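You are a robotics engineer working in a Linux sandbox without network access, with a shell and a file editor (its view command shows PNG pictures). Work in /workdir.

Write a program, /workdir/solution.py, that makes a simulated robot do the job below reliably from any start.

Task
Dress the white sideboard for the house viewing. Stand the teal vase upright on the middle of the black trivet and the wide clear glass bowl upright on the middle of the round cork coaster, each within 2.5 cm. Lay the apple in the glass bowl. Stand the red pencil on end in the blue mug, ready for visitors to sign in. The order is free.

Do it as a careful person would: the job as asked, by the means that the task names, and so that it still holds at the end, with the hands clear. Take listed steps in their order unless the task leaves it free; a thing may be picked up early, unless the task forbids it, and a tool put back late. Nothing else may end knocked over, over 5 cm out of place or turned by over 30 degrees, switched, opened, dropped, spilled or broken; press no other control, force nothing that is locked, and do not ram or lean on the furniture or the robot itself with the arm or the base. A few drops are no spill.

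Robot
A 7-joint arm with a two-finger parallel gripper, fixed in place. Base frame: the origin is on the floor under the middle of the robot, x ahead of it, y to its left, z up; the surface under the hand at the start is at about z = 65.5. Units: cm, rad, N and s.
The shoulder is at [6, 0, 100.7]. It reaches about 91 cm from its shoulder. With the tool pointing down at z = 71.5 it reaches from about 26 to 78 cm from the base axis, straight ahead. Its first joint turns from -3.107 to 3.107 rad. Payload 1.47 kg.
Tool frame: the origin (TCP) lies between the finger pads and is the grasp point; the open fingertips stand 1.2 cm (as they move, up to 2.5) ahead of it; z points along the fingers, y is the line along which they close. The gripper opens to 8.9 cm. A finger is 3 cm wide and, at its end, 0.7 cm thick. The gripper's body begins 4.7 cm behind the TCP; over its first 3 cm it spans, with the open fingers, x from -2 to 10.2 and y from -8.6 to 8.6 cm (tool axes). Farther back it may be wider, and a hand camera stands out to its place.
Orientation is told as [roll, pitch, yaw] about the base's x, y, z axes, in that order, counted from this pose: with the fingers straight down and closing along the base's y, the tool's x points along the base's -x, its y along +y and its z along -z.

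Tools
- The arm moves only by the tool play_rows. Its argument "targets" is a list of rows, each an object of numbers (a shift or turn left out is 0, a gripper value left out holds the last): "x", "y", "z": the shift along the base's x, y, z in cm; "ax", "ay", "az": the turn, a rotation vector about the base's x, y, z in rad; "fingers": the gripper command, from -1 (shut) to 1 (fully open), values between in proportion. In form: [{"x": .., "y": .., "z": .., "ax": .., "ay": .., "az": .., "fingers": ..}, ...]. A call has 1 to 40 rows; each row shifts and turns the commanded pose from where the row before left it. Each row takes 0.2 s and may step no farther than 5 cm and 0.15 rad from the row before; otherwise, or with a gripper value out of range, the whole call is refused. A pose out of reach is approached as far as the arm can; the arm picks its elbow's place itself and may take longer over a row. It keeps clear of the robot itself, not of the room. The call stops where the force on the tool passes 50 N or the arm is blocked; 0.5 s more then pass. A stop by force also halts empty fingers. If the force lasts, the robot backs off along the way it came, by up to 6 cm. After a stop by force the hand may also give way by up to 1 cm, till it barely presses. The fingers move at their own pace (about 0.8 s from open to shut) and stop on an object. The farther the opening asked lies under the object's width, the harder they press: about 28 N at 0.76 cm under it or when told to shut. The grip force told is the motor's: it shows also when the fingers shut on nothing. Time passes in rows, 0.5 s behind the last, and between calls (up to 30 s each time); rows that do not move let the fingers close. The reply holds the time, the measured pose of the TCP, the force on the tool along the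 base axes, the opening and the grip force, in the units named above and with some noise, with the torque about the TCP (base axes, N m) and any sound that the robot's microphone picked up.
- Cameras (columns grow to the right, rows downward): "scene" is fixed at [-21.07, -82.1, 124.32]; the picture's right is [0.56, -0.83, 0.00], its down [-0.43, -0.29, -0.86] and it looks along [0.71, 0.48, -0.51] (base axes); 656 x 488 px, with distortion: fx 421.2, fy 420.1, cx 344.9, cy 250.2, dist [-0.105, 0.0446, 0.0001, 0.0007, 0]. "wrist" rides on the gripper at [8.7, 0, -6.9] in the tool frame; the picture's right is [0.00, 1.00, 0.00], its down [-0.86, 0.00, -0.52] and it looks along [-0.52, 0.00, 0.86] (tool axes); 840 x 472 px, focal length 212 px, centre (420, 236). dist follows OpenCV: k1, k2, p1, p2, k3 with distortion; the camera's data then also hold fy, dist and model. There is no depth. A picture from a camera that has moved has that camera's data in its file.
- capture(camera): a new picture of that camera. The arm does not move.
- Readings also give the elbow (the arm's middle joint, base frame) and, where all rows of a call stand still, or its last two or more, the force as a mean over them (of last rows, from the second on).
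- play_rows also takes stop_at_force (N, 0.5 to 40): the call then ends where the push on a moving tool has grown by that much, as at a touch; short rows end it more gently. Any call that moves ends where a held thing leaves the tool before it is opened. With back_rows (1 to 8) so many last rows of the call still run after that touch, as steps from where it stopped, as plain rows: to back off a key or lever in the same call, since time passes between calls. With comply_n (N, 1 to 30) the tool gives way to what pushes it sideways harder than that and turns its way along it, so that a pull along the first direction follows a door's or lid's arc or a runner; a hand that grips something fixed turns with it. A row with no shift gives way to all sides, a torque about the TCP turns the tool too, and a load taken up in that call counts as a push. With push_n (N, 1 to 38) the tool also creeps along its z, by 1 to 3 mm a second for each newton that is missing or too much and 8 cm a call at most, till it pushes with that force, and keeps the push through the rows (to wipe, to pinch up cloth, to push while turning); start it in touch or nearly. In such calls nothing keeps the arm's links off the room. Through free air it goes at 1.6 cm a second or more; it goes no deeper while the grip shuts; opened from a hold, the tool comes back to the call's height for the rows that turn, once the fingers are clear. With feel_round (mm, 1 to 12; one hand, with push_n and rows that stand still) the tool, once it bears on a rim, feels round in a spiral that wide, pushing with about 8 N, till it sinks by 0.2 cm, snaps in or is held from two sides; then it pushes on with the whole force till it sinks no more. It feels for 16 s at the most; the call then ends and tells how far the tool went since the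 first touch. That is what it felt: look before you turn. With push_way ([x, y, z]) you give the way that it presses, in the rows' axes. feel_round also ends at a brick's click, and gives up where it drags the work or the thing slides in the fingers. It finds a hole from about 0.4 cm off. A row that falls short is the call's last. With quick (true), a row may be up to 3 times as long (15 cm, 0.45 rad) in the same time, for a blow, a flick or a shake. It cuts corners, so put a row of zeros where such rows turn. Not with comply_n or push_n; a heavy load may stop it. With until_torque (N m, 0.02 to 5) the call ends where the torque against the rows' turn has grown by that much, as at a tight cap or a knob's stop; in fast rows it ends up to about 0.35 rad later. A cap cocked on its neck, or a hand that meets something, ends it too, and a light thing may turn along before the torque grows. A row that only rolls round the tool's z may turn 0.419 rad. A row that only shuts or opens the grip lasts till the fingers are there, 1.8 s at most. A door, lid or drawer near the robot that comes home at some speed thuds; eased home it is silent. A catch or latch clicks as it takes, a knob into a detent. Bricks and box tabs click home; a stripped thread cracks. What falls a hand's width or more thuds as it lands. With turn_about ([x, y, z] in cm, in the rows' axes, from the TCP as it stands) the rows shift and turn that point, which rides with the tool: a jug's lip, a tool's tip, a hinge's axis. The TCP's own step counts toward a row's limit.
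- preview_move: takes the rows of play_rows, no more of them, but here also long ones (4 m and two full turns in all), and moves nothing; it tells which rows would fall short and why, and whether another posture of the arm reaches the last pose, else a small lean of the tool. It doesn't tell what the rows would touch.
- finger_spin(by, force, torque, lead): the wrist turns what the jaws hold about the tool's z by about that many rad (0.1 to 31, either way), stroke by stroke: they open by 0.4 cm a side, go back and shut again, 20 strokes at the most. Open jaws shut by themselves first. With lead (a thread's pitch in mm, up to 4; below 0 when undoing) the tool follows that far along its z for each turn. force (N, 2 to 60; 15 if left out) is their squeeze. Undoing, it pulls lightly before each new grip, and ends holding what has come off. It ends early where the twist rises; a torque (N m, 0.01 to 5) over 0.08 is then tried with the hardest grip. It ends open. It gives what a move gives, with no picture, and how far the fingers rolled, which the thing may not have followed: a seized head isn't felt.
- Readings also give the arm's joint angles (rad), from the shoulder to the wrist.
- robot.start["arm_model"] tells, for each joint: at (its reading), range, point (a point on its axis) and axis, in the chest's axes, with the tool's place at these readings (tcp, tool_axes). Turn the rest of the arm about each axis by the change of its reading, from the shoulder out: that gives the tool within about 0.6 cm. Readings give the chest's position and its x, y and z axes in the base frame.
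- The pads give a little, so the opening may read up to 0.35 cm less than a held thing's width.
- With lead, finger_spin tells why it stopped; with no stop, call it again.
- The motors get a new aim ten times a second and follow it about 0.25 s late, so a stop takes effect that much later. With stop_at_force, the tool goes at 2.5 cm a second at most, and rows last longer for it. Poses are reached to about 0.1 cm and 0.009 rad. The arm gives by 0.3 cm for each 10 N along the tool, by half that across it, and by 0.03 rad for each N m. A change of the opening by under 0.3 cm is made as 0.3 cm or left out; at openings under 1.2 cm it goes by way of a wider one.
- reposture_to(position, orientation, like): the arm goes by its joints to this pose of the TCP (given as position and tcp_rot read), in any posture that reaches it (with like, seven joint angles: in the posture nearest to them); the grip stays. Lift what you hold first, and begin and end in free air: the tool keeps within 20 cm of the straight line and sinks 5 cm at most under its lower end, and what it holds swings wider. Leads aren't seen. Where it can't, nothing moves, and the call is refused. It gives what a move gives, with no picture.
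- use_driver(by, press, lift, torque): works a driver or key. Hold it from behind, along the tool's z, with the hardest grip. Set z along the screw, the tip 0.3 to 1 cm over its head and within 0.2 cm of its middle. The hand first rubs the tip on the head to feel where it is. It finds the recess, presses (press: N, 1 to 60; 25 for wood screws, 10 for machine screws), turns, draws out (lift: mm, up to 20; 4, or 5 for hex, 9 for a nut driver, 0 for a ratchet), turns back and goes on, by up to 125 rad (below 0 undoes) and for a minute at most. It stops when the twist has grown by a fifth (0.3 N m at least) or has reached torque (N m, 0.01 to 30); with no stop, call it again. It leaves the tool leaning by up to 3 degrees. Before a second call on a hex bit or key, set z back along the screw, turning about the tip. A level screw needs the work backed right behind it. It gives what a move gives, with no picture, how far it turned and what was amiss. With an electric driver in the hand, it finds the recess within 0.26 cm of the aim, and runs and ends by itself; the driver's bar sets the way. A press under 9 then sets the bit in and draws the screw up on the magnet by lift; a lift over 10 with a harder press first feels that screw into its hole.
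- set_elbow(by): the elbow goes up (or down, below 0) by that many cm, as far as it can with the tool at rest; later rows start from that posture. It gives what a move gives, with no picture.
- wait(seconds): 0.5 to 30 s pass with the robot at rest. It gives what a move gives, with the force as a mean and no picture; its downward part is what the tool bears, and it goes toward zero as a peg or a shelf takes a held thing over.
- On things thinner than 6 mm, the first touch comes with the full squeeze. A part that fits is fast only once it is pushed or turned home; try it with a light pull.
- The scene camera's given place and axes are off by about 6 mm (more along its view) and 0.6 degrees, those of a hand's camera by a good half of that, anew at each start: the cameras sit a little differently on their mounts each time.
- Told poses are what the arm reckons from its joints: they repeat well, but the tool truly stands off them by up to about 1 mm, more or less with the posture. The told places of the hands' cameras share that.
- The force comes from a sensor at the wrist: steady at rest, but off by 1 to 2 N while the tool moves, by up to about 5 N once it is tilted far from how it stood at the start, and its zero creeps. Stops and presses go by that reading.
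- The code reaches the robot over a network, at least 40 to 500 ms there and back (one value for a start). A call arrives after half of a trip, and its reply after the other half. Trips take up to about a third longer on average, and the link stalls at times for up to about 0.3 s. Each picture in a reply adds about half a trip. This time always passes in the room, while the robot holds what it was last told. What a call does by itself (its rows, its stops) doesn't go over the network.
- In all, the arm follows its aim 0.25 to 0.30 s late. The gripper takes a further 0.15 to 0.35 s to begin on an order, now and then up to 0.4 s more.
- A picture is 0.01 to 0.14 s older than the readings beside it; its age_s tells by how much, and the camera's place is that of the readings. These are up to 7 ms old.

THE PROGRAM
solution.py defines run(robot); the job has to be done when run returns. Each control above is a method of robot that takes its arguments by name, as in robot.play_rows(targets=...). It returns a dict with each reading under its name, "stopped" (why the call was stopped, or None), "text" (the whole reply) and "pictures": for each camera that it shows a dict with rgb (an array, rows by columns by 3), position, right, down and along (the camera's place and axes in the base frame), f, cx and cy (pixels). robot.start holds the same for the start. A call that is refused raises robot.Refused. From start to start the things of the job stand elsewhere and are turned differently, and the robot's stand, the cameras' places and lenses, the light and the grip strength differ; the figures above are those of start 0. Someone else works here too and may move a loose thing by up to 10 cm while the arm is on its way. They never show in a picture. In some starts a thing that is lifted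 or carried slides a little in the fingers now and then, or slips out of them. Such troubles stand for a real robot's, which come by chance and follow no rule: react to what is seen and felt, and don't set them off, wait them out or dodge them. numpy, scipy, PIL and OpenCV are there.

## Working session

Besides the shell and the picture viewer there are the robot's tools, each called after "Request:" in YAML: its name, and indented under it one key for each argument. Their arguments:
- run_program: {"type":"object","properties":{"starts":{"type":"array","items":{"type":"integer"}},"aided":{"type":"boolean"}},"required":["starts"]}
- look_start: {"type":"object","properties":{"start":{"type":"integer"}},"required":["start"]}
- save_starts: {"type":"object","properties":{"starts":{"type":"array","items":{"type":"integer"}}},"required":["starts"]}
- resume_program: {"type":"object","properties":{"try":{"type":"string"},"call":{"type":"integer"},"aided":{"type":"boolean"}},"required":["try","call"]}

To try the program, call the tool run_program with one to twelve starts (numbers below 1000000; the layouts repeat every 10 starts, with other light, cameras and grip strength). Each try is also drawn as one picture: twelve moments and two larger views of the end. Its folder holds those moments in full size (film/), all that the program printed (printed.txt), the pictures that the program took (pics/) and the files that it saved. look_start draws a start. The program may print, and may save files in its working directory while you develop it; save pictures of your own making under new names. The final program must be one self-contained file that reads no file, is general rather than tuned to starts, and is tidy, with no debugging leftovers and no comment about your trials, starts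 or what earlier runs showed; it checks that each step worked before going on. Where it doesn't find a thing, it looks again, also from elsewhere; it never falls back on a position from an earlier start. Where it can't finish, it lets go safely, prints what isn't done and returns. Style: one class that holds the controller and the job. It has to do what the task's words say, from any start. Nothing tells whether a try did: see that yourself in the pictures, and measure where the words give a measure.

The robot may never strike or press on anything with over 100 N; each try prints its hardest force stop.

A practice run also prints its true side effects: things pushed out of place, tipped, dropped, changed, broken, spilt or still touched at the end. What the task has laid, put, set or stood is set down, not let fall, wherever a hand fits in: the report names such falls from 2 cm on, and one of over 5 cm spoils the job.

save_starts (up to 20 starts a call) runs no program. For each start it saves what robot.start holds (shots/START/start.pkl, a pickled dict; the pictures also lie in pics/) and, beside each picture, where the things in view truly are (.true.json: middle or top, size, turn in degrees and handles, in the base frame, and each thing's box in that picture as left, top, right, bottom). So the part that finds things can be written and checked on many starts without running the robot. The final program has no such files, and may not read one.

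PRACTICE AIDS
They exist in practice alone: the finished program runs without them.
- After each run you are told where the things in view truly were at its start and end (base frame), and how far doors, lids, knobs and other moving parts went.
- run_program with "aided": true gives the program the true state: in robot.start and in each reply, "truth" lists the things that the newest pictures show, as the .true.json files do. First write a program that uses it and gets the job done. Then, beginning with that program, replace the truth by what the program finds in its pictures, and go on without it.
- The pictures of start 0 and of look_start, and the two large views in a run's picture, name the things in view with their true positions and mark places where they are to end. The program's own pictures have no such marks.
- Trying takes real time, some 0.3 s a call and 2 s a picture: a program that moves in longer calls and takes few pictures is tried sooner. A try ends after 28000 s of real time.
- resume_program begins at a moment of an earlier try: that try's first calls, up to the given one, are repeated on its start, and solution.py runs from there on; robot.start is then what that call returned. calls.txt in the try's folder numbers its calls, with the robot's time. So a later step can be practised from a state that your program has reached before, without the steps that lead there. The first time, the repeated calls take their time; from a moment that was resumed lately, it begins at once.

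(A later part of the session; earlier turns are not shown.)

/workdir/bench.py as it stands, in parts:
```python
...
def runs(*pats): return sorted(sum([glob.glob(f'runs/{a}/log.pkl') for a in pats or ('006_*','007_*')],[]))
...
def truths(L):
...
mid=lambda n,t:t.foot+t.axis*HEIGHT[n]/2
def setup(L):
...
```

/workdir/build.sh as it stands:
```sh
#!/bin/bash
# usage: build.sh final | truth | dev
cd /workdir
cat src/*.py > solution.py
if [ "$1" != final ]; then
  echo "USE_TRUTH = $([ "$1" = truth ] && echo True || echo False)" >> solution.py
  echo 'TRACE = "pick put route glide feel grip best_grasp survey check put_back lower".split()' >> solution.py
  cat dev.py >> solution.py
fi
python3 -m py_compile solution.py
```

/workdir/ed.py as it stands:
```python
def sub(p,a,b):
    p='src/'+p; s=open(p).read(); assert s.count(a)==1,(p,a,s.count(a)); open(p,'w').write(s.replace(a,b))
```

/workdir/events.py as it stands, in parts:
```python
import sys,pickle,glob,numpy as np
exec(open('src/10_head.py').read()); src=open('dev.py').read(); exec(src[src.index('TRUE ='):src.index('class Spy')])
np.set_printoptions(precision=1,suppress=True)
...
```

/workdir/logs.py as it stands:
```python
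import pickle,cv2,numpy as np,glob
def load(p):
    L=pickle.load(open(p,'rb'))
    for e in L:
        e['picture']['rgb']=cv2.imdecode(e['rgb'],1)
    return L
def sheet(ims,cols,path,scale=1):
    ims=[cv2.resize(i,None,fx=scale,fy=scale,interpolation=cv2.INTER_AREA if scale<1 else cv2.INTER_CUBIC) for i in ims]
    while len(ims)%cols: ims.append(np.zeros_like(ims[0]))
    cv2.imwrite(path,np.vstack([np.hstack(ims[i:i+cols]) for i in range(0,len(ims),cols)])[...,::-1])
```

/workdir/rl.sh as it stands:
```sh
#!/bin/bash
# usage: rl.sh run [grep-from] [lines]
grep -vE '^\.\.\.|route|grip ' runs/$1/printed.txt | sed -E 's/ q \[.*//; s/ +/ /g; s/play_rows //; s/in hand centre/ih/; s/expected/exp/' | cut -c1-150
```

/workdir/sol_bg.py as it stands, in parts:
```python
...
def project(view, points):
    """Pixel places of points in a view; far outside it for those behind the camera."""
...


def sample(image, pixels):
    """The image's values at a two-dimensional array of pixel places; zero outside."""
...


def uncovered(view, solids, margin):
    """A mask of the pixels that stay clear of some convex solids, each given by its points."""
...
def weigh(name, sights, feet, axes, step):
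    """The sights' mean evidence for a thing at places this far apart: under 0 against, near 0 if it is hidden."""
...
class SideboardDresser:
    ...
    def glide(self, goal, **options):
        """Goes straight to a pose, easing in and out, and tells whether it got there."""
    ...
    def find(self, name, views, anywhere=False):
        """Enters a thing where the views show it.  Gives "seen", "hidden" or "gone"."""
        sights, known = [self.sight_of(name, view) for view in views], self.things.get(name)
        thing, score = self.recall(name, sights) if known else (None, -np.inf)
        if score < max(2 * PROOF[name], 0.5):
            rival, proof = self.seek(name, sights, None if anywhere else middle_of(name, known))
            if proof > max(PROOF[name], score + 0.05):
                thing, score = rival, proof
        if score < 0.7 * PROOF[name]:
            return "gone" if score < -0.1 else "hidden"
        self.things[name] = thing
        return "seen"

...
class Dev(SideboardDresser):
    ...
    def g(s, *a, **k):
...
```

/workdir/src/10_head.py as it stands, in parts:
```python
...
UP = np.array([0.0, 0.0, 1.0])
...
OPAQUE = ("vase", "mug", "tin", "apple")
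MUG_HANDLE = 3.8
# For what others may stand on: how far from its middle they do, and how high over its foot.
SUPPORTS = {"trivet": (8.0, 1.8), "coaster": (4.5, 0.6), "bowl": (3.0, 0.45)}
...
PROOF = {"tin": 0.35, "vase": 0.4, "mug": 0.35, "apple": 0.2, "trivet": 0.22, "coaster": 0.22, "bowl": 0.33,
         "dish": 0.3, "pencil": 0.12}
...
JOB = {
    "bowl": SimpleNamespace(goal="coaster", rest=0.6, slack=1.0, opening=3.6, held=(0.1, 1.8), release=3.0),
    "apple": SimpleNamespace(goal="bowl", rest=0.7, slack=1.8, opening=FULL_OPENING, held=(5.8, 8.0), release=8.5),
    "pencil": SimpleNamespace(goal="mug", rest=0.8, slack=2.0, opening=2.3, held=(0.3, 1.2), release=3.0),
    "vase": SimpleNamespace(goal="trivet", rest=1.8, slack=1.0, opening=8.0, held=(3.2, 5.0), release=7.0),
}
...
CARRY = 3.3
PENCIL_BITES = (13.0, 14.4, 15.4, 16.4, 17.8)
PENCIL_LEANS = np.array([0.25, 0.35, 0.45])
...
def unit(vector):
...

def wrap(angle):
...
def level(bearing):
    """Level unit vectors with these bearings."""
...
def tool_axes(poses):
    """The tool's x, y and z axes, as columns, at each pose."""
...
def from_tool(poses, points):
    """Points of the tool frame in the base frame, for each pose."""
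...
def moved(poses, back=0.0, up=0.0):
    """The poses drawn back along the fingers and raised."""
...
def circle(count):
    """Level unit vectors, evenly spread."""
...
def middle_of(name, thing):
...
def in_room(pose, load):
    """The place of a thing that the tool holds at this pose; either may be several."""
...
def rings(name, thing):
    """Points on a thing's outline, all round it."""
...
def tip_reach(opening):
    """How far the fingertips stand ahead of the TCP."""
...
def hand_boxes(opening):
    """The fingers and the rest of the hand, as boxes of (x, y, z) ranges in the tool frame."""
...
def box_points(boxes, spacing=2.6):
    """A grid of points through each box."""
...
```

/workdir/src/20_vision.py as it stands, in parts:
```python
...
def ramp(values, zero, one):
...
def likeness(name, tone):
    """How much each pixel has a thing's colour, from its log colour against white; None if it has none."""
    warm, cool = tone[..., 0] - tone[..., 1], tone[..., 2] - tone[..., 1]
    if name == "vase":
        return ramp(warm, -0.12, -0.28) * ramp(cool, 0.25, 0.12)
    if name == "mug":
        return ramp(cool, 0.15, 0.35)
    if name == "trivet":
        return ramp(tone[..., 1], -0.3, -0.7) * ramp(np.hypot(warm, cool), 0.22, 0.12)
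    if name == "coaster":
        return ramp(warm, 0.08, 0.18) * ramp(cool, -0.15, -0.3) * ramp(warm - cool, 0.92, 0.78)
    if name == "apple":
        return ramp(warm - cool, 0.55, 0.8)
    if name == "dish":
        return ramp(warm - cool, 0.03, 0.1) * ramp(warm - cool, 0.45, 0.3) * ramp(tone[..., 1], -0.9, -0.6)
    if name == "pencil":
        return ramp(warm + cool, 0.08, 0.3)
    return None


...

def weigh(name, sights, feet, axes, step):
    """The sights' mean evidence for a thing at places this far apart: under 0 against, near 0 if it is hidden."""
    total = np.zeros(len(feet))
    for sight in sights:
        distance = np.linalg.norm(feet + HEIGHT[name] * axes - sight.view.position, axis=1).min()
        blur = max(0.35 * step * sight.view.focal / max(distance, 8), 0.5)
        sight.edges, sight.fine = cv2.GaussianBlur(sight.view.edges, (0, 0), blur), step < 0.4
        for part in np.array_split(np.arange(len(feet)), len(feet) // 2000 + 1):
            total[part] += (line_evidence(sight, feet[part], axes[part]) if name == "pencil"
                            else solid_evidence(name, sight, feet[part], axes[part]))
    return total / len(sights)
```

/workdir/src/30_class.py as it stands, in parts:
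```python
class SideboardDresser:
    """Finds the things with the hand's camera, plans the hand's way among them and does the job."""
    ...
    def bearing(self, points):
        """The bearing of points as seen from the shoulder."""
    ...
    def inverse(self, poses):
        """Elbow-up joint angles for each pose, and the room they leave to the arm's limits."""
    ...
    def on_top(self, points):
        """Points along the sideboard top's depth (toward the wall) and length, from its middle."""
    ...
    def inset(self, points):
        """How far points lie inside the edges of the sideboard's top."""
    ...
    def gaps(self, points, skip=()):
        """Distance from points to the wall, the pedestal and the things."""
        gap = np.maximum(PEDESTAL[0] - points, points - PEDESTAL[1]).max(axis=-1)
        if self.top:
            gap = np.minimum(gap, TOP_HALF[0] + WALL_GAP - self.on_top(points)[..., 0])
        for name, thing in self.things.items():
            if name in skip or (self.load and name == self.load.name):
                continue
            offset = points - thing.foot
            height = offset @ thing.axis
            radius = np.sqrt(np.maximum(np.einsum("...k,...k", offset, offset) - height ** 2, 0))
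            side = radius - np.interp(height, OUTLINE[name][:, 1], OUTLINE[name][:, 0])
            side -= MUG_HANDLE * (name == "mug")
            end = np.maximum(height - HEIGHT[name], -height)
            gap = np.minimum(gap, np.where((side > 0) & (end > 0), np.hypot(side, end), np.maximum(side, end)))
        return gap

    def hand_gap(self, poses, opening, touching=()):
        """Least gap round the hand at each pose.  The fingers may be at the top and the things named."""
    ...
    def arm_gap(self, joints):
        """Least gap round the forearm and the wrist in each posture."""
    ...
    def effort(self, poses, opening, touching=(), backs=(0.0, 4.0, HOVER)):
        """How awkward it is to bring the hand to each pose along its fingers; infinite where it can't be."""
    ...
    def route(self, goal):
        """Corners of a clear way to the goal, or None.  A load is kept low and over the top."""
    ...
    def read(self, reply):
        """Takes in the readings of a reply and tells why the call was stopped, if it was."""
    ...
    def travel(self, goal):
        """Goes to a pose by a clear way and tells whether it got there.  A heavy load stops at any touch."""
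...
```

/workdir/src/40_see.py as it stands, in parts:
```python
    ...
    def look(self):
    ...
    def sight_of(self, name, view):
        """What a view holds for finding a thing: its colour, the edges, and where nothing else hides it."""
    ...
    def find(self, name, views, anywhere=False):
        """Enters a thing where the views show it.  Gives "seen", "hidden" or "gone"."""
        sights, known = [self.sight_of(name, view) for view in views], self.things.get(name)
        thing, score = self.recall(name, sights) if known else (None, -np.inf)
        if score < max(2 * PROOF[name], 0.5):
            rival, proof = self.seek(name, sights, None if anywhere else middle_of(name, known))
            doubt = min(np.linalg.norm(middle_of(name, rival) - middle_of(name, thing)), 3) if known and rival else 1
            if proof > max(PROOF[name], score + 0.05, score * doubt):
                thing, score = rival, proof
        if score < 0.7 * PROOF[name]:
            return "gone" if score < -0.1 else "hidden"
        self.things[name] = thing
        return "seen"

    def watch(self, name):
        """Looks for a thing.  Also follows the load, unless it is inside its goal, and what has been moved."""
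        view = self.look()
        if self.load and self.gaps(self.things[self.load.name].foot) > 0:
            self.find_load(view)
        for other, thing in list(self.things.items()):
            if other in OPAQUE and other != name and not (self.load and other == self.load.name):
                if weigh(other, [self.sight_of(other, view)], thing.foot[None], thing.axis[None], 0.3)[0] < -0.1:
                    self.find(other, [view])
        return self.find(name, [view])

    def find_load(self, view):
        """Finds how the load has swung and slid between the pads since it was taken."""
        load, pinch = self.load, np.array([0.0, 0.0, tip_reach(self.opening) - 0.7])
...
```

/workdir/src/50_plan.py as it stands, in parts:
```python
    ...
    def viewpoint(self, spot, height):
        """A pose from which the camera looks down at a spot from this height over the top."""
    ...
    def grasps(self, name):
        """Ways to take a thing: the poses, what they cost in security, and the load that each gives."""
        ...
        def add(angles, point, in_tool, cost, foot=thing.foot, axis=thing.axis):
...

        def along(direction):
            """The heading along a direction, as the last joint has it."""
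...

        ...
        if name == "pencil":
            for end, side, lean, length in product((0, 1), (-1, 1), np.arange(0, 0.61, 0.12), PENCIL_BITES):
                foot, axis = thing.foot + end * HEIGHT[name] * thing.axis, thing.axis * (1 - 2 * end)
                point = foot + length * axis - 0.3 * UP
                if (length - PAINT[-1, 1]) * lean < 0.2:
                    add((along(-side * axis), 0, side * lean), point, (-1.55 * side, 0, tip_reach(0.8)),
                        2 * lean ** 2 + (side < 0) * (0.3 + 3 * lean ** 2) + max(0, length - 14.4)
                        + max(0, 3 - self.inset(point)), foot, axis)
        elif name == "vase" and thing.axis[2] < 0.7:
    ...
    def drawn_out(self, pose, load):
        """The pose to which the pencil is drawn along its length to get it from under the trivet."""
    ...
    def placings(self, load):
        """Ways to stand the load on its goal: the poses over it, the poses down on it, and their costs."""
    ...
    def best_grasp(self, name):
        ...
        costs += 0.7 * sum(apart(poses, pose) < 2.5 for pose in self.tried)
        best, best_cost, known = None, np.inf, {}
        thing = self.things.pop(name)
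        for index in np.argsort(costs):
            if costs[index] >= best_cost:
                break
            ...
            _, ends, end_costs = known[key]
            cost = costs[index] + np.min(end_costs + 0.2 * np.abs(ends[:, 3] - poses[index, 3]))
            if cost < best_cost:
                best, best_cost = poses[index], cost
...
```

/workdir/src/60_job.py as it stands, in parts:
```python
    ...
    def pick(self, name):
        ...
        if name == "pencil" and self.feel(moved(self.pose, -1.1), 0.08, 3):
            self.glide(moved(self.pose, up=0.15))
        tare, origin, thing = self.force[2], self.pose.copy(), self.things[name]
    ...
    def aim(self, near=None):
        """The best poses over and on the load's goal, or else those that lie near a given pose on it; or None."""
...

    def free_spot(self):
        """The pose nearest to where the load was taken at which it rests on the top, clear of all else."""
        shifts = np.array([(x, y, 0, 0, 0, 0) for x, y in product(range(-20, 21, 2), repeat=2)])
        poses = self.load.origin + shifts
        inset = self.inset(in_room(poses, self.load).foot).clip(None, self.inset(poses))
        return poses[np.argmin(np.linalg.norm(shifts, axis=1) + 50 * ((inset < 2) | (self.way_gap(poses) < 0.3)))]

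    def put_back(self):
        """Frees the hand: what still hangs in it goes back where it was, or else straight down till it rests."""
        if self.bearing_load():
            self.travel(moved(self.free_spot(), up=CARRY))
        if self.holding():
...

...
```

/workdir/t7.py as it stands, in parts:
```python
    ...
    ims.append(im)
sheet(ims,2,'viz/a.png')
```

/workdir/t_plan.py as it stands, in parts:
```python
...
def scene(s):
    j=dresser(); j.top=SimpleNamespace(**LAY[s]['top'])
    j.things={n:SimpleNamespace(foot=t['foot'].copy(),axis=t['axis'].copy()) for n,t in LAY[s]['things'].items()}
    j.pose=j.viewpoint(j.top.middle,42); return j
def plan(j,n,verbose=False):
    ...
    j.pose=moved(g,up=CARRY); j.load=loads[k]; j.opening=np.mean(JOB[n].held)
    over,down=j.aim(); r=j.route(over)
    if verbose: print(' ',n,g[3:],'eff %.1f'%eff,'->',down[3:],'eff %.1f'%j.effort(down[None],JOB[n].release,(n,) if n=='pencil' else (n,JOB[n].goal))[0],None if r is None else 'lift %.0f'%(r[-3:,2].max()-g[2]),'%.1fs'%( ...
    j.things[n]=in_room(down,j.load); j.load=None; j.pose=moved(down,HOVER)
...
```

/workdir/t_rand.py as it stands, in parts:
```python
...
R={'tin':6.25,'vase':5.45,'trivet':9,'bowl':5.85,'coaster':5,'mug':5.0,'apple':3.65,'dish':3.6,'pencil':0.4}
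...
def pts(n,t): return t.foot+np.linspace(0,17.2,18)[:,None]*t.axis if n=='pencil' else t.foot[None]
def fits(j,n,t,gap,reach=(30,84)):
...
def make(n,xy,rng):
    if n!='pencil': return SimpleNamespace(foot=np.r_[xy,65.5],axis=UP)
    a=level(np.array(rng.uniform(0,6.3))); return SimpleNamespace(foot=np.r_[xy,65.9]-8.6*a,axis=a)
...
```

```bash
cd /workdir; python3 - <<'E'
from ed import *
sub('40_see.py','''            doubt = min(np.linalg.norm(middle_of(name, rival) - middle_of(name, thing)), 3) if known and rival else 1
            if proof > max(PROOF[name], score + 0.05, score * doubt):
''','''            if proof > max(PROOF[name], score + 0.05):
''')
s=open('src/40_see.py').read()
a=s.index('    def watch(self, name):'); b=s.index('    def find_load(')
s=s[:a]+'''    def missed(self, name, view):
        """Whether a view speaks against a thing's being where it was last seen."""
        thing = self.things[name]
        return weigh(name, [self.sight_of(name, view)], thing.foot[None], thing.axis[None], 0.3)[0] < -0.1

    def watch(self, name):
        """Looks for a thing, and follows the load and what has been moved.  With the load inside its goal, the
        view is too close for either."""
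        view = self.look()
        inside = self.load and self.gaps(self.things[self.load.name].foot) <= 0
        if self.load and not inside:
            self.find_load(view)
        for other in OPAQUE:
            if other in self.things and other not in (name, self.load and self.load.name) and self.missed(other, view):
                self.find(other, [view])
        return "hidden" if inside and not self.missed(name, view) else self.find(name, [view])

'''+s[b:]
open('src/40_see.py','w').write(s)
E
./build.sh dev; ./rl.sh 018_start5 | grep -A9 'call 54 at' | cut -c1-170 | head -12;  ./rl.sh 018_start5 | grep -A8 'call 183 at' | cut -c1-170 | head -12
cat > t8.py <<'E'
from t_rand import *
j=scene(5); op=JOB['pencil'].opening
j.things['bowl']=SimpleNamespace(foot=j.things['coaster'].foot+0.6*UP,axis=UP); j.things['apple']=SimpleNamespace(foot=j.things['bowl'].foot+0.7*UP,axis=UP)
a=level(np.radians(-152.)); j.things['pencil']=SimpleNamespace(foot=np.array([24.4,57.3,65.9])-8.6*a,axis=a)
P,c,loads=j.grasps('pencil'); g=np.min([j.hand_gap(moved(P,b),op,('pencil',)) for b in (0,4,11)],0)
for k in np.argsort(-g)[:6]:
    f,b=(np.vstack([from_tool(moved(P[k],bk),box_points(x)) for bk in (0,4,11)]) for x in hand_boxes(op))
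    per={n:(j.gaps(f,[m for m in j.things if m!=n]).min().round(1),j.gaps(b,[m for m in j.things if m!=n]).min().round(1)) for n in ('tin','bowl','mug')}
    q,room=j.inverse(P[k:k+1])
    print('  gap %.2f'%g[k],P[k].round(2),'len %.1f'%np.linalg.norm(loads[k].foot),'room %.2f arm %.1f'%(room[0],j.arm_gap(q)[0]),{n:(float(a),float(b)) for n,(a,b) in per.items()}, 'place %.1f'%j.placings(loads[k])[2].min())
E
python3 t8.py
```

```text
pick bowl -> True | call 54 at [13.85 83.96 77.57 1.27 -0.28 0.91] w 0.67 F [ 0.2 0.4 -2.2]
 ! 55 123.0 stopped in row 9: the held thing left the tool [] [16.34, 69.55, 77.43] [0.2, 0.7, 0.6] 0.0
 glide [17.99 59.96 77.47 1.18 -0.28 0.9 ] -> False | call 55 at [16.34 69.55 77.43 1.22 -0.27 0.9 ] w 0.0 F [0.2 0.7 0.6]
put bowl -> False | call 55 at [16.34 69.55 77.43 1.22 -0.27 0.9 ] w 0.0 F [0.2 0.7 0.6]
put_back -> None | call 57
 * pic 15 call 62 bowl [12.5, 73.1, 69.5] tilt 0 z [65.5, 73.5] 
 find tin pic 17 seen score [0.64 0.64] err 0.3 [30.63 45.58 72.05]
 find mug pic 17 seen score [1.41] err 0.3 [39.46 54.85 70.25]
 find trivet pic 17 seen score [1.01] err 0.3 [44.71 16.62 66.4 ]
 find coaster pic 17 seen score [0.91] err 0.2 [14.22 62.45 65.8 ]
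pick pencil -> True | call 183 at [16.6 48.6 71.53 0.76 -0.01 0.48] w 0.67 F [-0.3 0.1 0.2]
 ! 186 378.2 stopped in row 9: the held thing left the tool ['heard: thud'] [22.69, 57.66, 88.22] [-0.1, 0.1, -0.1] 0.0
 glide [37.41 56.1 91.27 -0.55 0. -0.72] -> False | call 186 at [22.69 57.66 88.22 0.24 -0.01 -0.01] w 0.0 F [-0.1 0.1 -0.1]
put pencil -> False | call 186 at [22.69 57.66 88.22 0.24 -0.01 -0.01] w 0.0 F [-0.1 0.1 -0.1]
put_back -> None | call 188
 * pic 48 call 193 pencil [24.4, 57.3, 65.9] tilt 112 z [65.4, 66.4] 
 find tin pic 50 seen score [0.63 0.62] err 0.3 [30.63 45.5 72.05]
 find mug pic 50 seen score [1.4] err 0.3 [39.46 54.85 70.25]
 find trivet pic 50 seen score [1.01] err 0.2 [44.71 16.7 66.4 ]
  gap -0.29 [26.92 58.64 68.13  3.63  0.    0.  ] len 11.7 room 0.55 arm 4.2 {'tin': (3.5, 0.8), 'bowl': (4.4, 2.4), 'mug': (1.8, -0.3)} place 3.2
  gap -0.29 [26.92 58.64 68.13  0.49  0.   -0.  ] len 11.7 room 0.96 arm 4.2 {'tin': (3.5, 0.8), 'bowl': (4.4, 2.5), 'mug': (1.8, -0.3)} place 3.2
  gap -0.95 [27.19 58.79 68.29  3.63  0.    0.12] len 12.0 room 0.48 arm 4.0 {'tin': (3.6, 1.0), 'bowl': (4.8, 3.2), 'mug': (1.0, -1.0)} place 2.7
  gap -0.95 [27.19 58.79 68.29  0.49  0.   -0.12] len 12.0 room 0.81 arm 4.0 {'tin': (3.6, 1.0), 'bowl': (4.8, 3.4), 'mug': (1.0, -1.0)} place 2.7
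  gap -1.34 [21.88 55.96 68.13  3.63  0.   -0.  ] len 11.7 room 0.62 arm 4.2 {'tin': (3.5, 0.7), 'bowl': (0.8, -1.3), 'mug': (6.8, 3.9)} place 3.2
  gap -1.34 [21.88 55.96 68.13  0.49  0.    0.  ] len 11.7 room 1.14 arm 4.2 {'tin': (3.5, 0.7), 'bowl': (0.8, -1.3), 'mug': (6.8, 0.3)} place 3.2
```

```bash
cd /workdir; cat > t_pen2.py <<'E'
from t_rand import *
import itertools
rng=np.random.default_rng(int(sys.argv[1])); op=JOB['pencil'].opening
def feas(j,t,lengths,rolls=(0,),yaws=(0,)):
    P=[]
    for end,side,lean,length,roll,yaw in product((0,1),(-1,1),np.arange(0,0.61,0.12),lengths,rolls,yaws):
        foot,axis=t.foot+end*17.2*t.axis,t.axis*(1-2*end)
        if (length-15.9)*lean>=0.2: continue
        d=-side*axis; h=j.bearing(t.foot)+wrap(np.arctan2(d[1],d[0])+yaw-j.bearing(t.foot))
        p=np.r_[0,0,0,h,roll,side*lean]; p[:3]=foot+length*axis-0.3*UP-tool_axes(p)@np.array([-1.55*side,0,tip_reach(0.8)]); P.append(p)
    return np.isfinite(j.effort(np.array(P),op,('pencil',))).any()
cnt=np.zeros(6,int)
for it in range(int(sys.argv[2])):
    s=it%10; j=scene(s)
    j.things['bowl']=SimpleNamespace(foot=j.things['coaster'].foot+0.6*UP,axis=UP); j.things['apple']=SimpleNamespace(foot=j.things['bowl'].foot+0.7*UP,axis=UP)
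    p=j.things['pencil']; R['trivet']=6; R['mug']=4
    while True:
        a=level(np.array(rng.uniform(0,6.3))); u=rng.uniform(0,1)
        t=SimpleNamespace(foot=mid('pencil',p)*(1-u)+u*(j.things['mug'].foot+0.4*UP)+rng.normal(0,6,3)*[1,1,0]-8.6*a,axis=a)
        if fits(j,'pencil',t,0.0,(22,88)): break
    j.things['pencil']=t; B=PENCIL_BITES; M=B+(8.6,10.0,11.5); r=[1]
    MUG_HANDLE=3.8; import t_rand, bench
    def H(v): SideboardDresser.gaps.__globals__['MUG_HANDLE']=v
    H(3.8); r.append(not feas(j,t,B)); r.append(r[-1] and not feas(j,t,M)); H(0.5); r.append(r[-1] and not feas(j,t,M))
    r.append(r[3] and not feas(j,t,M,(-0.2,0.2))); r.append(r[4] and not feas(j,t,M,(-0.2,0,0.2),(-0.4,0.4)))
    cnt+=r
    if r[3]: print(s,[int(x) for x in r[3:]],{k:v for k,v in {k:round(float(np.linalg.norm((pts('pencil',t)-o.foot)[:,:2],axis=1).min()),1) for k,o in j.things.items() if k!='pencil'}.items() if v<14},'wall %.0f'%(25-j.on_top(pts('pencil',t))[:,0].max()))
print('all, base, +middle, +handle, +roll, +yaw',cnt)
E
(python3 t_pen2.py 1 150 > o1.txt &  python3 t_pen2.py 2 150 > o2.txt; wait); cat o1.txt o2.txt | cut -c1-120
```

```text
8 [1, 0, 0] {'trivet': 9.0, 'tin': 10.5} wall 37
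7 [1, 1, 0] {'mug': 4.8, 'tin': 9.8} wall 11
5 [1, 0, 0] {'mug': 6.8} wall 5
8 [1, 1, 1] {'trivet': 6.4} wall 26
0 [1, 0, 0] {'mug': 8.4, 'tin': 7.8} wall 14
0 [1, 1, 1] {'mug': 5.1, 'tin': 6.9} wall 10
all, base, +middle, +handle, +roll, +yaw [150  22  14   6   3   2]
8 [1, 0, 0] {'mug': 6.2, 'tin': 6.8} wall 19
0 [1, 0, 0] {'mug': 6.4, 'tin': 8.0} wall 12
9 [1, 1, 1] {'mug': 5.1} wall 1
8 [1, 1, 0] {'trivet': 8.1, 'mug': 13.6, 'tin': 11.3} wall 28
5 [1, 0, 0] {'bowl': 11.8, 'apple': 11.8, 'mug': 7.2, 'tin': 10.3, 'coaster': 11.8} wall 15
all, base, +middle, +handle, +roll, +yaw [150  13  10   5   2   1]
```

```bash
cd /workdir; cat > t_handle.py <<'E'
from bench import *
HANDLE=np.array([(5.0,8.0),(6.2,7.6),(7.0,6.6),(7.2,5.5),(6.8,4.3),(5.9,3.3),(4.9,2.7)])
ims=[]
for p in runs('007_*','009_*','015_*','016_*'):
    L=load(p); j,V=setup(L); T=truths(L)[3]
    for n in ('tin','vase','mug','apple'): j.find(n,V,True)
    mug=j.things['mug']; d=np.array(T['mug'].raw['handles'][0])-T['mug'].foot; true=np.arctan2(d[1],d[0])
    pts=mug.foot+HANDLE[:,:1,None]*circle(36)+HANDLE[:,1:,None]*UP; votes=np.zeros(36)
    for v in V:
        s=j.sight_of('mug',v); px=project(v,pts); clear=s.clear*uncovered(v,[rings('mug',mug)],2)
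        votes+=((sample(s.colour,px)-0.45)*sample(clear,px)).mean(axis=0)
    ang=np.arange(36)*np.pi/18; k=np.argmax(votes); pos=votes>votes.max()-0.25
    print(p.split('/')[1],'max %.2f err %.2f'%(votes[k],wrap(ang[k]-true)),'true %.2f'%np.interp(true,ang,votes,period=2*np.pi),'n',pos.sum(),'nearest %.2f'%np.abs(wrap(ang[pos]-true)).min(),end=' | ')
    if len(ims)<8:
        v=V[np.argmin([np.linalg.norm(v.position-mug.foot) for v in V])]; e=L[1+V.index(v)] if 0 else L[1+[id(x) for x in V].index(id(v))]
        c=project(v,mid('mug',mug)); x0,y0=(c-50).astype(int); S=4
        im=cv2.warpAffine(e['picture']['rgb'],np.array([[S,0,-S*x0+1.5],[0,S,-S*y0+1.5]]),(400,400),flags=cv2.INTER_CUBIC)
        for q in (project(v,mug.foot+HANDLE[:,:1]*level(true)+HANDLE[:,1:]*UP)-(x0,y0))*S+1.5: cv2.circle(im,tuple(q.astype(int)),2,(255,255,0),-1)
        ims.append(im)
sheet(ims,4,'viz/a.png')
E
python3 t_handle.py | sed 's/_start/:/g'
```

```text
007:10 max 0.44 err 0.07 true 0.20 n 1 nearest 0.07 | 007:12 max 0.23 err 0.09 true 0.16 n 2 nearest 0.08 | 007:13 max 0.72 err 0.01 true 0.65 n 1 nearest 0.01 | 007:14 max 1.01 err -0.04 true 0.67 n 1 nearest 0.04 | 007:15 max 0.49 err 0.07 true 0.36 n 1 nearest 0.07 | 007:16 max 0.77 err -0.04 true 0.61 n 1 nearest 0.04 | 007:17 max 1.13 err 0.05 true 0.76 n 1 nearest 0.05 | 007:18 max 0.60 err -0.01 true 0.54 n 1 nearest 0.01 | 009:20 max 0.43 err 0.07 true 0.24 n 1 nearest 0.07 | 009:21 max 0.93 err 0.09 true 0.85 n 2 nearest 0.08 | 009:22 max 0.09 err 0.09 true 0.04 n 2 nearest 0.08 | 009:23 max 0.55 err 0.01 true 0.53 n 1 nearest 0.01 | 009:24 max 0.98 err -0.04 true 0.68 n 1 nearest 0.04 | 009:25 max 0.61 err 0.07 true 0.34 n 1 nearest 0.07 | 009:26 max 0.81 err -0.06 true 0.52 n 1 nearest 0.06 | 009:27 max 1.03 err 0.05 true 0.76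 n 1 nearest 0.05 | 009:28 max 0.75 err -0.01 true 0.67 n 1 nearest 0.01 | 009:29 max 0.70 err 0.00 true 0.68 n 1 nearest 0.00 | 015:21 max 0.90 err -0.08 true 0.79 n 2 nearest 0.08 | 015:23 max 0.53 err 0.01 true 0.51 n 1 nearest 0.01 | 015:25 max 0.52 err 0.07 true 0.33 n 1 nearest 0.07 | 015:26 max 0.83 err -0.06 true 0.55 n 1 nearest 0.06 | 015:28 max 0.71 err -0.01 true 0.63 n 1 nearest 0.01 | 015:29 max 0.69 err 0.00 true 0.67 n 1 nearest 0.00 | 016:25 max 0.72 err 0.07 true 0.38 n 1 nearest 0.07 | 016:30 max 0.46 err 0.07 true 0.16 n 1 nearest 0.07 | 016:33 max 0.70 err 0.01 true 0.67 n 1 nearest 0.01 | 016:34 max 0.95 err -0.04 true 0.65 n 1 nearest 0.04 | 016:35 max 0.84 err 0.07 true 0.44 n 1 nearest 0.07 | 016:38 max 0.68 err -0.01 true 0.60 n 1 nearest 0.01 | 
```

View /workdir/viz/a.png

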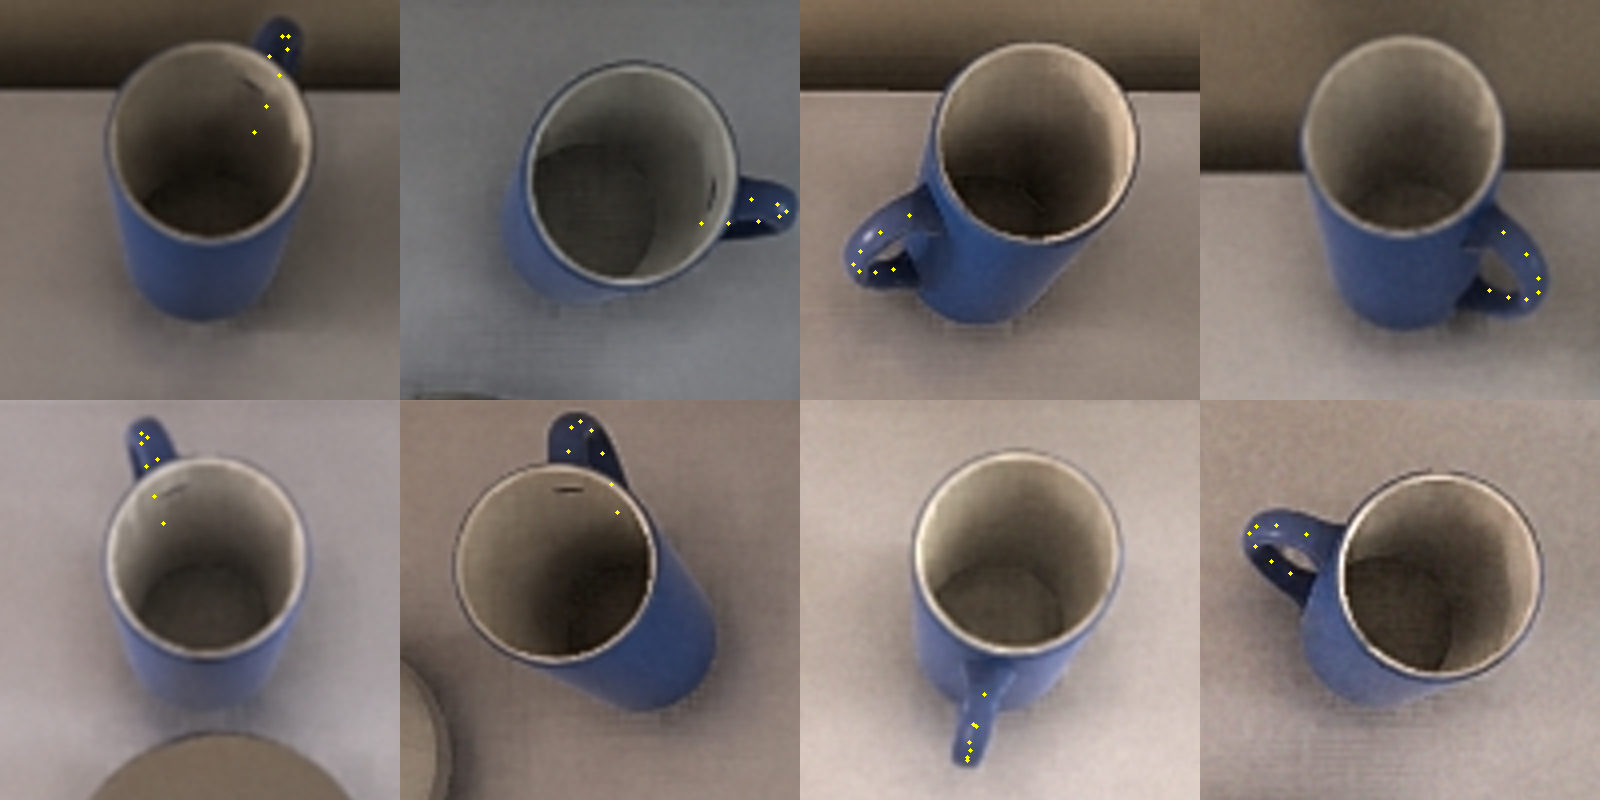

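```bash
cd /workdir; python3 - <<'E'
from ed import *
sub('10_head.py','MUG_HANDLE = 3.8\n','''# The middle line of the mug's handle as (radius, height), and how far it stands out at most.
HANDLE = np.array([(5.0, 8.0), (6.2, 7.6), (7.0, 6.6), (7.2, 5.5), (6.8, 4.3), (5.9, 3.3), (4.9, 2.7)])
HANDLE_REACH = 4.0
''')
sub('10_head.py','PENCIL_BITES = (13.0,','PENCIL_BITES = (10.2, 11.6, 13.0,')
sub('30_class.py','''            side -= MUG_HANDLE * (name == "mug")
''','''            if name == "mug":
                side -= HANDLE_REACH * ramp(unit(offset[..., :2]) @ thing.handle[:2], 0.76, 0.95)
''')
sub('40_see.py','''            return "gone" if score < -0.1 else "hidden"
''','''            return "gone" if score < -0.1 else "hidden"
        if name == "mug":
            stayed = known and np.linalg.norm(thing.foot - known.foot) < 1.5
            thing.handle = known.handle if stayed else handle_of(thing, sights)
''')
sub('20_vision.py','''def weigh(name''','''def handle_of(mug, sights):
    """The level direction in which the mug's handle stands out."""
    directions, votes = circle(48), 0
    for sight in sights:
        pixels = project(sight.view, mug.foot + HANDLE[:, :1, None] * directions + HANDLE[:, 1:, None] * UP)
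        clear = sight.clear * uncovered(sight.view, [rings("mug", mug)], 2)
        votes += np.sum((sample(sight.colour, pixels) - 0.45) * sample(clear, pixels), axis=0)
    return directions[np.argmax(votes)]


def weigh(name''')
sub('50_plan.py','''            cost = costs[index] + np.min(end_costs + 0.2 * np.abs(ends[:, 3] - poses[index, 3]))
''','''            cost = costs[index] + np.min(end_costs + 0.2 * np.abs(ends[:, 3] - poses[index, 3]), initial=detour)
''')
sub('50_plan.py','''        best, best_cost, known = None, np.inf, {}
''','''        # A hold on the pencil that is no good for the mug still serves to lay it down where there is more room.
        detour = 20.0 if name == "pencil" else np.inf
        best, best_cost, known = None, np.inf, {}
''')
s=open('src/60_job.py').read()
a=s.index('    def free_spot(self):'); b=s.index('    def put_back(')
s=s[:a]+s[b:]
s=s.replace('self.travel(moved(self.free_spot(), up=CARRY))','self.travel(moved(self.free_spot() if self.load.name == "pencil" else self.load.origin, up=CARRY))')
open('src/60_job.py','w').write(s)
s=open('src/50_plan.py').read()
s+='''
    def free_spot(self):
        """A pose near where the pencil was taken at which it rests on the top with room round it."""
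        shifts = np.array([(x, y, 0, 0, 0, 0) for x, y in product(range(-30, 31, 3), repeat=2)])
        poses = self.load.origin + shifts
        points = from_tool(poses, rings("pencil", self.load)[:, 0])
        cramped = np.clip(7 - self.gaps(points).min(axis=1), 0, 7) + 5 * np.clip(3 - self.inset(points).min(axis=1), 0, 9)
        effort = self.effort(poses, JOB["pencil"].release).clip(None, 50)
        return poses[np.argmin(effort + cramped + 0.1 * np.linalg.norm(shifts, axis=1))]
'''
open('src/50_plan.py','w').write(s)
E
./build.sh dev
python3 - <<'E'
from bench import *
LAY=pickle.load(open('layouts.pkl','rb'))
for p in runs('009_*'):
    s=int(p.split('/')[1][-1]); L=pickle.load(open(p,'rb')); m=truths(L)[3]['mug']
    LAY[s]['things']['mug']['handle']=unit((np.array(m.raw['handles'][0])-m.foot)*[1,1,0])
pickle.dump(LAY,open('layouts.pkl','wb'))
E
sed -i "s/j.things={n:SimpleNamespace(foot=t\['foot'\].copy(),axis=t\['axis'\].copy())/j.things={n:SimpleNamespace(**{k:v.copy() for k,v in t.items() if k in ('foot','axis','handle')})/" t_plan.py
sed -i "s/return SimpleNamespace(foot=np.r_\[xy,65.5\],axis=UP)/return SimpleNamespace(foot=np.r_[xy,65.5],axis=UP,handle=level(np.array(rng.uniform(0,6.3))))/" t_rand.py
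python3 - <<'E'
s=open('t_plan.py').read()
s=s.replace("    over,down=j.aim(); r=j.route(over)\n","""    if not j.aim():
        j.load.origin=j.drawn_out(g,j.load); j.pose=moved(j.load.origin,up=CARRY); f=j.free_spot(); r=j.route(moved(f,up=CARRY))
        if r is None: j.load=None; return 'noroute-regrasp'
        j.things[n]=in_room(f,j.load); j.load=None; j.pose=j.viewpoint(j.top.middle,42); j.depth=getattr(j,'depth',0)+1
        return 'regrasp %.0f '%np.linalg.norm((f-g)[:2])+(plan(j,n,verbose) if j.depth<3 else 'loop')
    if n=='pencil': j.pose=moved(j.drawn_out(g,j.load),up=CARRY)
    over,down=j.aim(); r=j.route(over)
""")
open('t_plan.py','w').write(s)
s=open('t_pen2.py').read()
a=s.index("    j.things['pencil']=t; B=")
s=s[:a]+"""    j.things['pencil']=t; d={k:v for k,v in {k:round(float(np.linalg.norm((pts('pencil',t)-o.foot)[:,:2],axis=1).min()),1) for k,o in j.things.items() if k!='pencil'}.items() if v<14}
    t0=time.time(); r=plan(j,'pencil')
    if r!='ok': print(it,s,r,d,'%.0fs'%(time.time()-t0),flush=True)
"""
open('t_pen2.py','w').write(s)
E
python3 t_plan.py | grep -v -- ---; (timeout 500 python3 t_pen2.py 1 70 > o1.txt &  timeout 500 python3 t_pen2.py 2 70 > o2.txt; wait); cat o1.txt o2.txt | cut -c1-120
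```

```text
  pencil [0.86 0.   0.36] eff 0.0 -> [ 1.33  0.   -0.86] eff 0.0 lift 22 11.9s
  pencil [ 0.82  0.   -0.24] eff 0.0 -> [0.38 0.   0.98] eff 0.1 lift 22 7.4s
  pencil [ 0.63  0.   -0.24] eff 0.0 -> [ 0.6  -0.    0.98] eff 0.1 lift 22 9.5s
  pencil [1.15 0.   0.  ] eff 2.2 -> [ 2.67  0.   -1.32] eff 1.3 lift 21 4.5s
  pencil [2.29 0.   0.48] eff 0.3 -> [ 2.7  -0.   -0.84] eff 0.8 lift 21 10.9s
  pencil [0.77 0.   0.48] eff 0.0 -> [-0.54 -0.   -0.74] eff 0.0 lift 23 8.7s
  pencil [-1.75  0.    0.36] eff 0.7 -> [-1.82 -0.   -0.86] eff 0.0 lift 22 9.1s
  pencil [1.57 0.   0.24] eff 0.2 -> [ 1.69  0.   -0.98] eff 0.1 lift 22 10.7s
  pencil [0.84 0.   0.12] eff 1.0 -> [-1.05  0.   -1.2 ] eff 1.2 lift 21 5.3s
  pencil [ 0.66  0.   -0.24] eff 0.0 -> [0.75 0.   0.98] eff 0.1 lift 22 7.0s
Still running in the background as job /tmp/bash_jobs.1000/2b35f209dde1 (pid 5369).
```

```bash
cd /workdir; cat o1.txt o2.txt | cut -c1-130
```

```text
16 6 nograsp {'trivet': 8.0, 'mug': 7.5, 'tin': 10.9} 0s
18 8 nograsp {'trivet': 9.0, 'tin': 10.5} 1s
27 7 nograsp {'mug': 4.8, 'tin': 9.8} 0s
28 8 nograsp {'mug': 4.8} 0s
38 8 nograsp {'trivet': 6.4} 1s
43 3 regrasp 9 ok {'mug': 4.6, 'tin': 6.8} 9s
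51 1 nograsp {'trivet': 9.1, 'mug': 10.3} 1s
53 3 regrasp 12 ok {'trivet': 7.9, 'tin': 10.3} 13s
16 6 nograsp {'vase': 10.2, 'trivet': 8.1, 'mug': 10.6} 1s
18 8 nograsp {'mug': 6.2, 'tin': 6.8} 0s
28 8 nograsp {'trivet': 7.4, 'mug': 9.7, 'tin': 7.8} 0s
35 5 regrasp 12 ok {'bowl': 10.5, 'apple': 10.5, 'mug': 12.1, 'tin': 7.8, 'coaster': 10.5} 10s
60 0 nograsp {'mug': 6.4, 'tin': 8.0} 0s
```

```bash
cd /workdir; python3 - <<'E'
from ed import *
sub('50_plan.py','''            for end, side, lean, length in product((0, 1), (-1, 1), np.arange(0, 0.61, 0.12), PENCIL_BITES):
''','''            for end, side, lean, roll, length in product((0, 1), (-1, 1), np.arange(0, 0.61, 0.12), (0, -0.2, 0.2),
                                                         PENCIL_BITES):
''')
sub('50_plan.py','''add((along(-side * axis), 0, side * lean), point, (-1.55 * side, 0, tip_reach(0.8)),
                        2 * lean ** 2 + (side < 0) * (0.3 + 3 * lean ** 2) + max(0, length - 14.4)
''','''add((along(-side * axis), roll, side * lean), point, (-1.55 * side, 0, tip_reach(0.8)),
                        2 * lean ** 2 + (side < 0) * (0.3 + 3 * lean ** 2) + max(0, length - 14.4) + 25 * abs(roll)
''')
sub('50_plan.py','if costs[index] >= best_cost:','if costs[index] >= best_cost - 0.4:')
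sub('60_job.py','self.glide(moved(self.pose, up=0.15))','self.glide(moved(self.pose, up=0.15 - 0.7 * abs(self.pose[4])))')
E
./build.sh dev; cat > stage2.py <<'E'

_grasps = Dev.grasps
def forced(s, name):
    P, c, L = _grasps(s, name)
    if name == "pencil" and not getattr(s, "once", 0):
        c = c + 100 * (abs(P[:, 4]) < 0.1)
        if s.top.axes[0, 1] > 0.3: c = c + 100 * np.array([np.linalg.norm(l.foot) > 9.5 for l in L])
    return P, c, L
_pb = Dev.put_back
def pb(s):
    s.once = 1; _pb(s)
Dev.grasps, Dev.put_back = forced, pb
JOB = {k: JOB[k] for k in ("pencil", "bowl", "apple", "vase")}
E
cp solution.py sol_bg.py; cat stage2.py >> solution.py; (SOL=sol_bg.py timeout 900 python3 t_pen2.py 1 70 > o1.txt; SOL=sol_bg.py timeout 900 python3 t_pen2.py 2 70 > o2.txt ) > /dev/null 2>&1 &
```

```text
(no output)
```

Request:
run_program:
  starts: [40,41,43,44]
  aided: true

```text
start 40: the program ran to its end; ended at 342 s after 146 calls; force stops 0; side effects: none; picture: runs/019_start40/film.png
truly, at the start (base frame, cm): teal vase middle [40.7, -66.6, 76.0], turned -94.0 degrees; trivet top [17.3, -53.0, 67.3], turned 43.0 degrees; glass candle bowl middle [88.3, -0.6, 69.5], turned -59.0 degrees; coaster top [64.7, -19.6, 66.1], turned 180.0 degrees; apple middle [68.4, -2.1, 68.8], turned -95.0 degrees; pencil middle [29.4, -30.0, 65.9], turned 49.0 degrees; mug middle [58.6, -51.4, 70.2], turned -73.0 degrees; lid middle [47.4, -36.1, 77.9], turned 135.0 degrees; candle tin middle [47.4, -36.1, 71.9], turned 135.0 degrees; trivet middle [17.3, -53.0, 66.4], turned 43.0 degrees
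truly, at the end (base frame, cm): teal vase middle [17.4, -52.9, 77.8], turned -94.0 degrees; trivet top [17.3, -53.0, 67.3], turned 43.0 degrees; glass candle bowl middle [64.7, -19.6, 70.1], turned -66.0 degrees; apple middle [64.7, -19.7, 69.7], turned -91.0 degrees; pencil middle [59.9, -49.2, 73.4], turned 16.0 degrees; mug middle [58.6, -51.4, 70.2], turned -73.0 degrees; coaster middle [64.7, -19.6, 65.8], turned 180.0 degrees; lid middle [47.4, -36.1, 77.9], turned 135.0 degrees
truly, parts that move: sliding sideboard door slides from 0 (shut) to 390 (open) mm: 0 at the start, 0 to 0 on the way, 0 at the end
............................................................................................................................................................................................................................................................................................................................................................................................................................................................................................................................................................................................................................................................................................................................................................................................................................................................................................................................................................................................................................................................................................................................................................................................................................................................................................................................................................................................................................................................................................................................................................................................................................................................................................................................................................................................................................................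.......................................................................................................................................................................................................................................................................................................................................................................................................................................................................................................................................................................................................................................................................................................................................................

start 41: the program ran to its end; ended at 342 s after 147 calls; force stops 1, the hardest at 50 N; side effects: none; picture: runs/019_start41/film.png
truly, at the start (base frame, cm): teal vase middle [58.5, -42.6, 76.0], turned -167.0 degrees; trivet top [36.5, -21.7, 67.3], turned -30.0 degrees; glass candle bowl middle [41.6, 47.1, 69.5], turned 73.0 degrees; coaster top [66.5, 39.1, 66.1], turned 170.0 degrees; apple middle [45.8, 25.8, 68.8], turned -90.0 degrees; pencil middle [31.1, 21.7, 65.9], turned 47.0 degrees; mug middle [64.4, -25.7, 70.2], turned 175.0 degrees; lid middle [49.0, 9.4, 77.9], turned 180.0 degrees; candle tin middle [49.0, 9.4, 71.9], turned 180.0 degrees
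truly, at the end (base frame, cm): teal vase middle [36.5, -21.8, 77.8], turned -164.0 degrees; trivet top [36.5, -21.7, 67.3], turned -30.0 degrees; glass candle bowl middle [66.7, 39.4, 70.1], turned 104.0 degrees; apple middle [66.5, 39.9, 70.1], turned -96.0 degrees; pencil middle [67.9, -24.9, 73.3], turned 22.0 degrees; mug middle [64.4, -25.7, 70.2], turned 175.0 degrees; lid middle [49.0, 9.4, 77.9], turned 180.0 degrees; candle tin middle [49.0, 9.4, 71.9], turned 180.0 degrees; coaster middle [66.5, 39.1, 65.8], turned 170.0 degrees
truly, parts that move: white sideboard upper dining drawer slides from 0 (shut) to 320 (open) mm: 0 at the start, 0 to 0 on the way, 0 at the end; sliding sideboard door slides from 0 (shut) to 390 (open) mm: 0 at the start, 0 to 0 on the way, 0 at the end; white sideboard upper lounge drawer slides from 0 (shut) to 320 (open) mm: 0 at the start, 0 to 0 on the way, 0 at the end
............................................................................................................................................................................................................................................................................................................................................................................................................................................................................................................................................................................................................................................................................................................................................................................................................................................................................................................................................................................................................................................................................................................................................................................................................................................................................................................................................................................................................................................................................................................................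.......................................................................................................................................................................................................................................................................................................................................................................................................................................................................................................................................................................................................................................................................................................................................................................................................................................................................................................................................................................................................................................................................

start 43: the program ran to its end; ended at 349 s after 158 calls; force stops 1, the hardest at 50 N; side effects: none; picture: runs/019_start43/film.png
truly, at the start (base frame, cm): teal vase middle [74.5, 16.5, 76.0], turned -103.0 degrees; trivet top [42.5, 12.1, 67.3], turned -75.0 degrees; glass candle bowl middle [13.4, 75.1, 69.5], turned 146.0 degrees; coaster top [44.0, 60.3, 66.1], turned 28.0 degrees; apple middle [13.1, 54.7, 68.8], turned 168.0 degrees; pencil middle [24.0, 25.6, 65.9], turned -114.0 degrees; mug middle [61.3, 38.1, 70.2], turned 159.0 degrees; lid middle [36.2, 40.2, 77.9], turned -135.0 degrees; candle tin middle [36.2, 40.2, 71.9], turned -135.0 degrees; coaster middle [44.0, 60.3, 65.8], turned 28.0 degrees
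truly, at the end (base frame, cm): teal vase middle [42.3, 11.9, 77.8], turned -129.0 degrees; trivet top [42.5, 12.1, 67.3], turned -75.0 degrees; glass candle bowl middle [43.9, 60.7, 70.1], turned 145.0 degrees; coaster top [44.0, 60.2, 66.1], turned 28.0 degrees; apple middle [44.0, 60.8, 69.8], turned 176.0 degrees; pencil middle [62.7, 39.3, 73.3], turned -84.0 degrees; mug middle [61.3, 38.1, 70.2], turned 159.0 degrees; lid middle [36.2, 40.2, 77.9], turned -135.0 degrees; candle tin middle [36.2, 40.2, 71.9], turned -135.0 degrees; coaster middle [44.0, 60.2, 65.8], turned 28.0 degrees
truly, parts that move: sliding sideboard door slides from 0 (shut) to 390 (open) mm: 0 at the start, 0 to 0 on the way, 0 at the end; white sideboard upper dining drawer slides from 0 (shut) to 320 (open) mm: 0 at the start, 0 to 0 on the way, 0 at the end
...................................................................................................................................................................................................................................................................................................................................................................................................................................................................................................................................................................................................................................................................................................................................................................................................................................................................................................................................................................................................................................................................................................................................................................................................................................................................................................................................................................................................................................................................................................................................................................................................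................................................................................................................................................................................................................................................................................................................................................................................................................................................................................................................................................................................................................................................................................................................................................................................................................................................................................................................................................................................................

start 44: the program ran to its end; ended at 329 s after 145 calls; force stops 0; side effects: none; picture: runs/019_start44/film.png
truly, at the start (base frame, cm): teal vase middle [75.1, -10.6, 76.0], turned 100.0 degrees; trivet top [44.0, -14.4, 67.3], turned 175.0 degrees; glass candle bowl middle [59.4, 58.4, 69.5], turned -127.0 degrees; coaster top [54.7, 41.8, 66.1], turned -47.0 degrees; apple middle [38.6, 54.9, 68.8], turned 155.0 degrees; pencil middle [39.6, 12.8, 65.9], turned -49.0 degrees; mug middle [78.5, 4.3, 70.2], turned -128.0 degrees; lid middle [59.0, 18.4, 77.9], turned 180.0 degrees; candle tin middle [59.0, 18.4, 71.9], turned 180.0 degrees; trivet middle [44.0, -14.4, 66.4], turned 175.0 degrees
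truly, at the end (base frame, cm): teal vase middle [43.8, -14.6, 77.8], turned 103.0 degrees; trivet top [44.0, -14.4, 67.3], turned 175.0 degrees; glass candle bowl middle [54.9, 41.7, 70.1], turned -134.0 degrees; coaster top [54.7, 41.8, 66.1], turned -47.0 degrees; apple middle [54.8, 41.5, 70.0], turned 148.0 degrees; pencil middle [81.5, 5.7, 73.3], turned 3.0 degrees; mug middle [78.5, 4.3, 70.2], turned -128.0 degrees; lid middle [59.0, 18.4, 77.9], turned 180.0 degrees; coaster middle [54.7, 41.8, 65.8], turned -47.0 degrees; candle tin middle [59.0, 18.4, 71.9], turned 180.0 degrees
truly, parts that move: sliding sideboard door slides from 0 (shut) to 390 (open) mm: 0 at the start, 0 to 0 on the way, 0 at the end; white sideboard upper dining drawer slides from 0 (shut) to 320 (open) mm: 0 at the start, 0 to 0 on the way, 0 at the end
....................................................................................................................................................................................................................................................................................................................................................................................................................................................................................................................................................................................................................................................................................................................................................................................................................................................................................................................................................................................................................................................................................................................................................................................................................................................................................................................................................................................................................................................................................................................................................................................................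...............................................................................................................................................................................................................................................................................................................................................................................................................................................................................................................................................................................................................................................................................................................................................................................................................................................................................................................................................................................................
```

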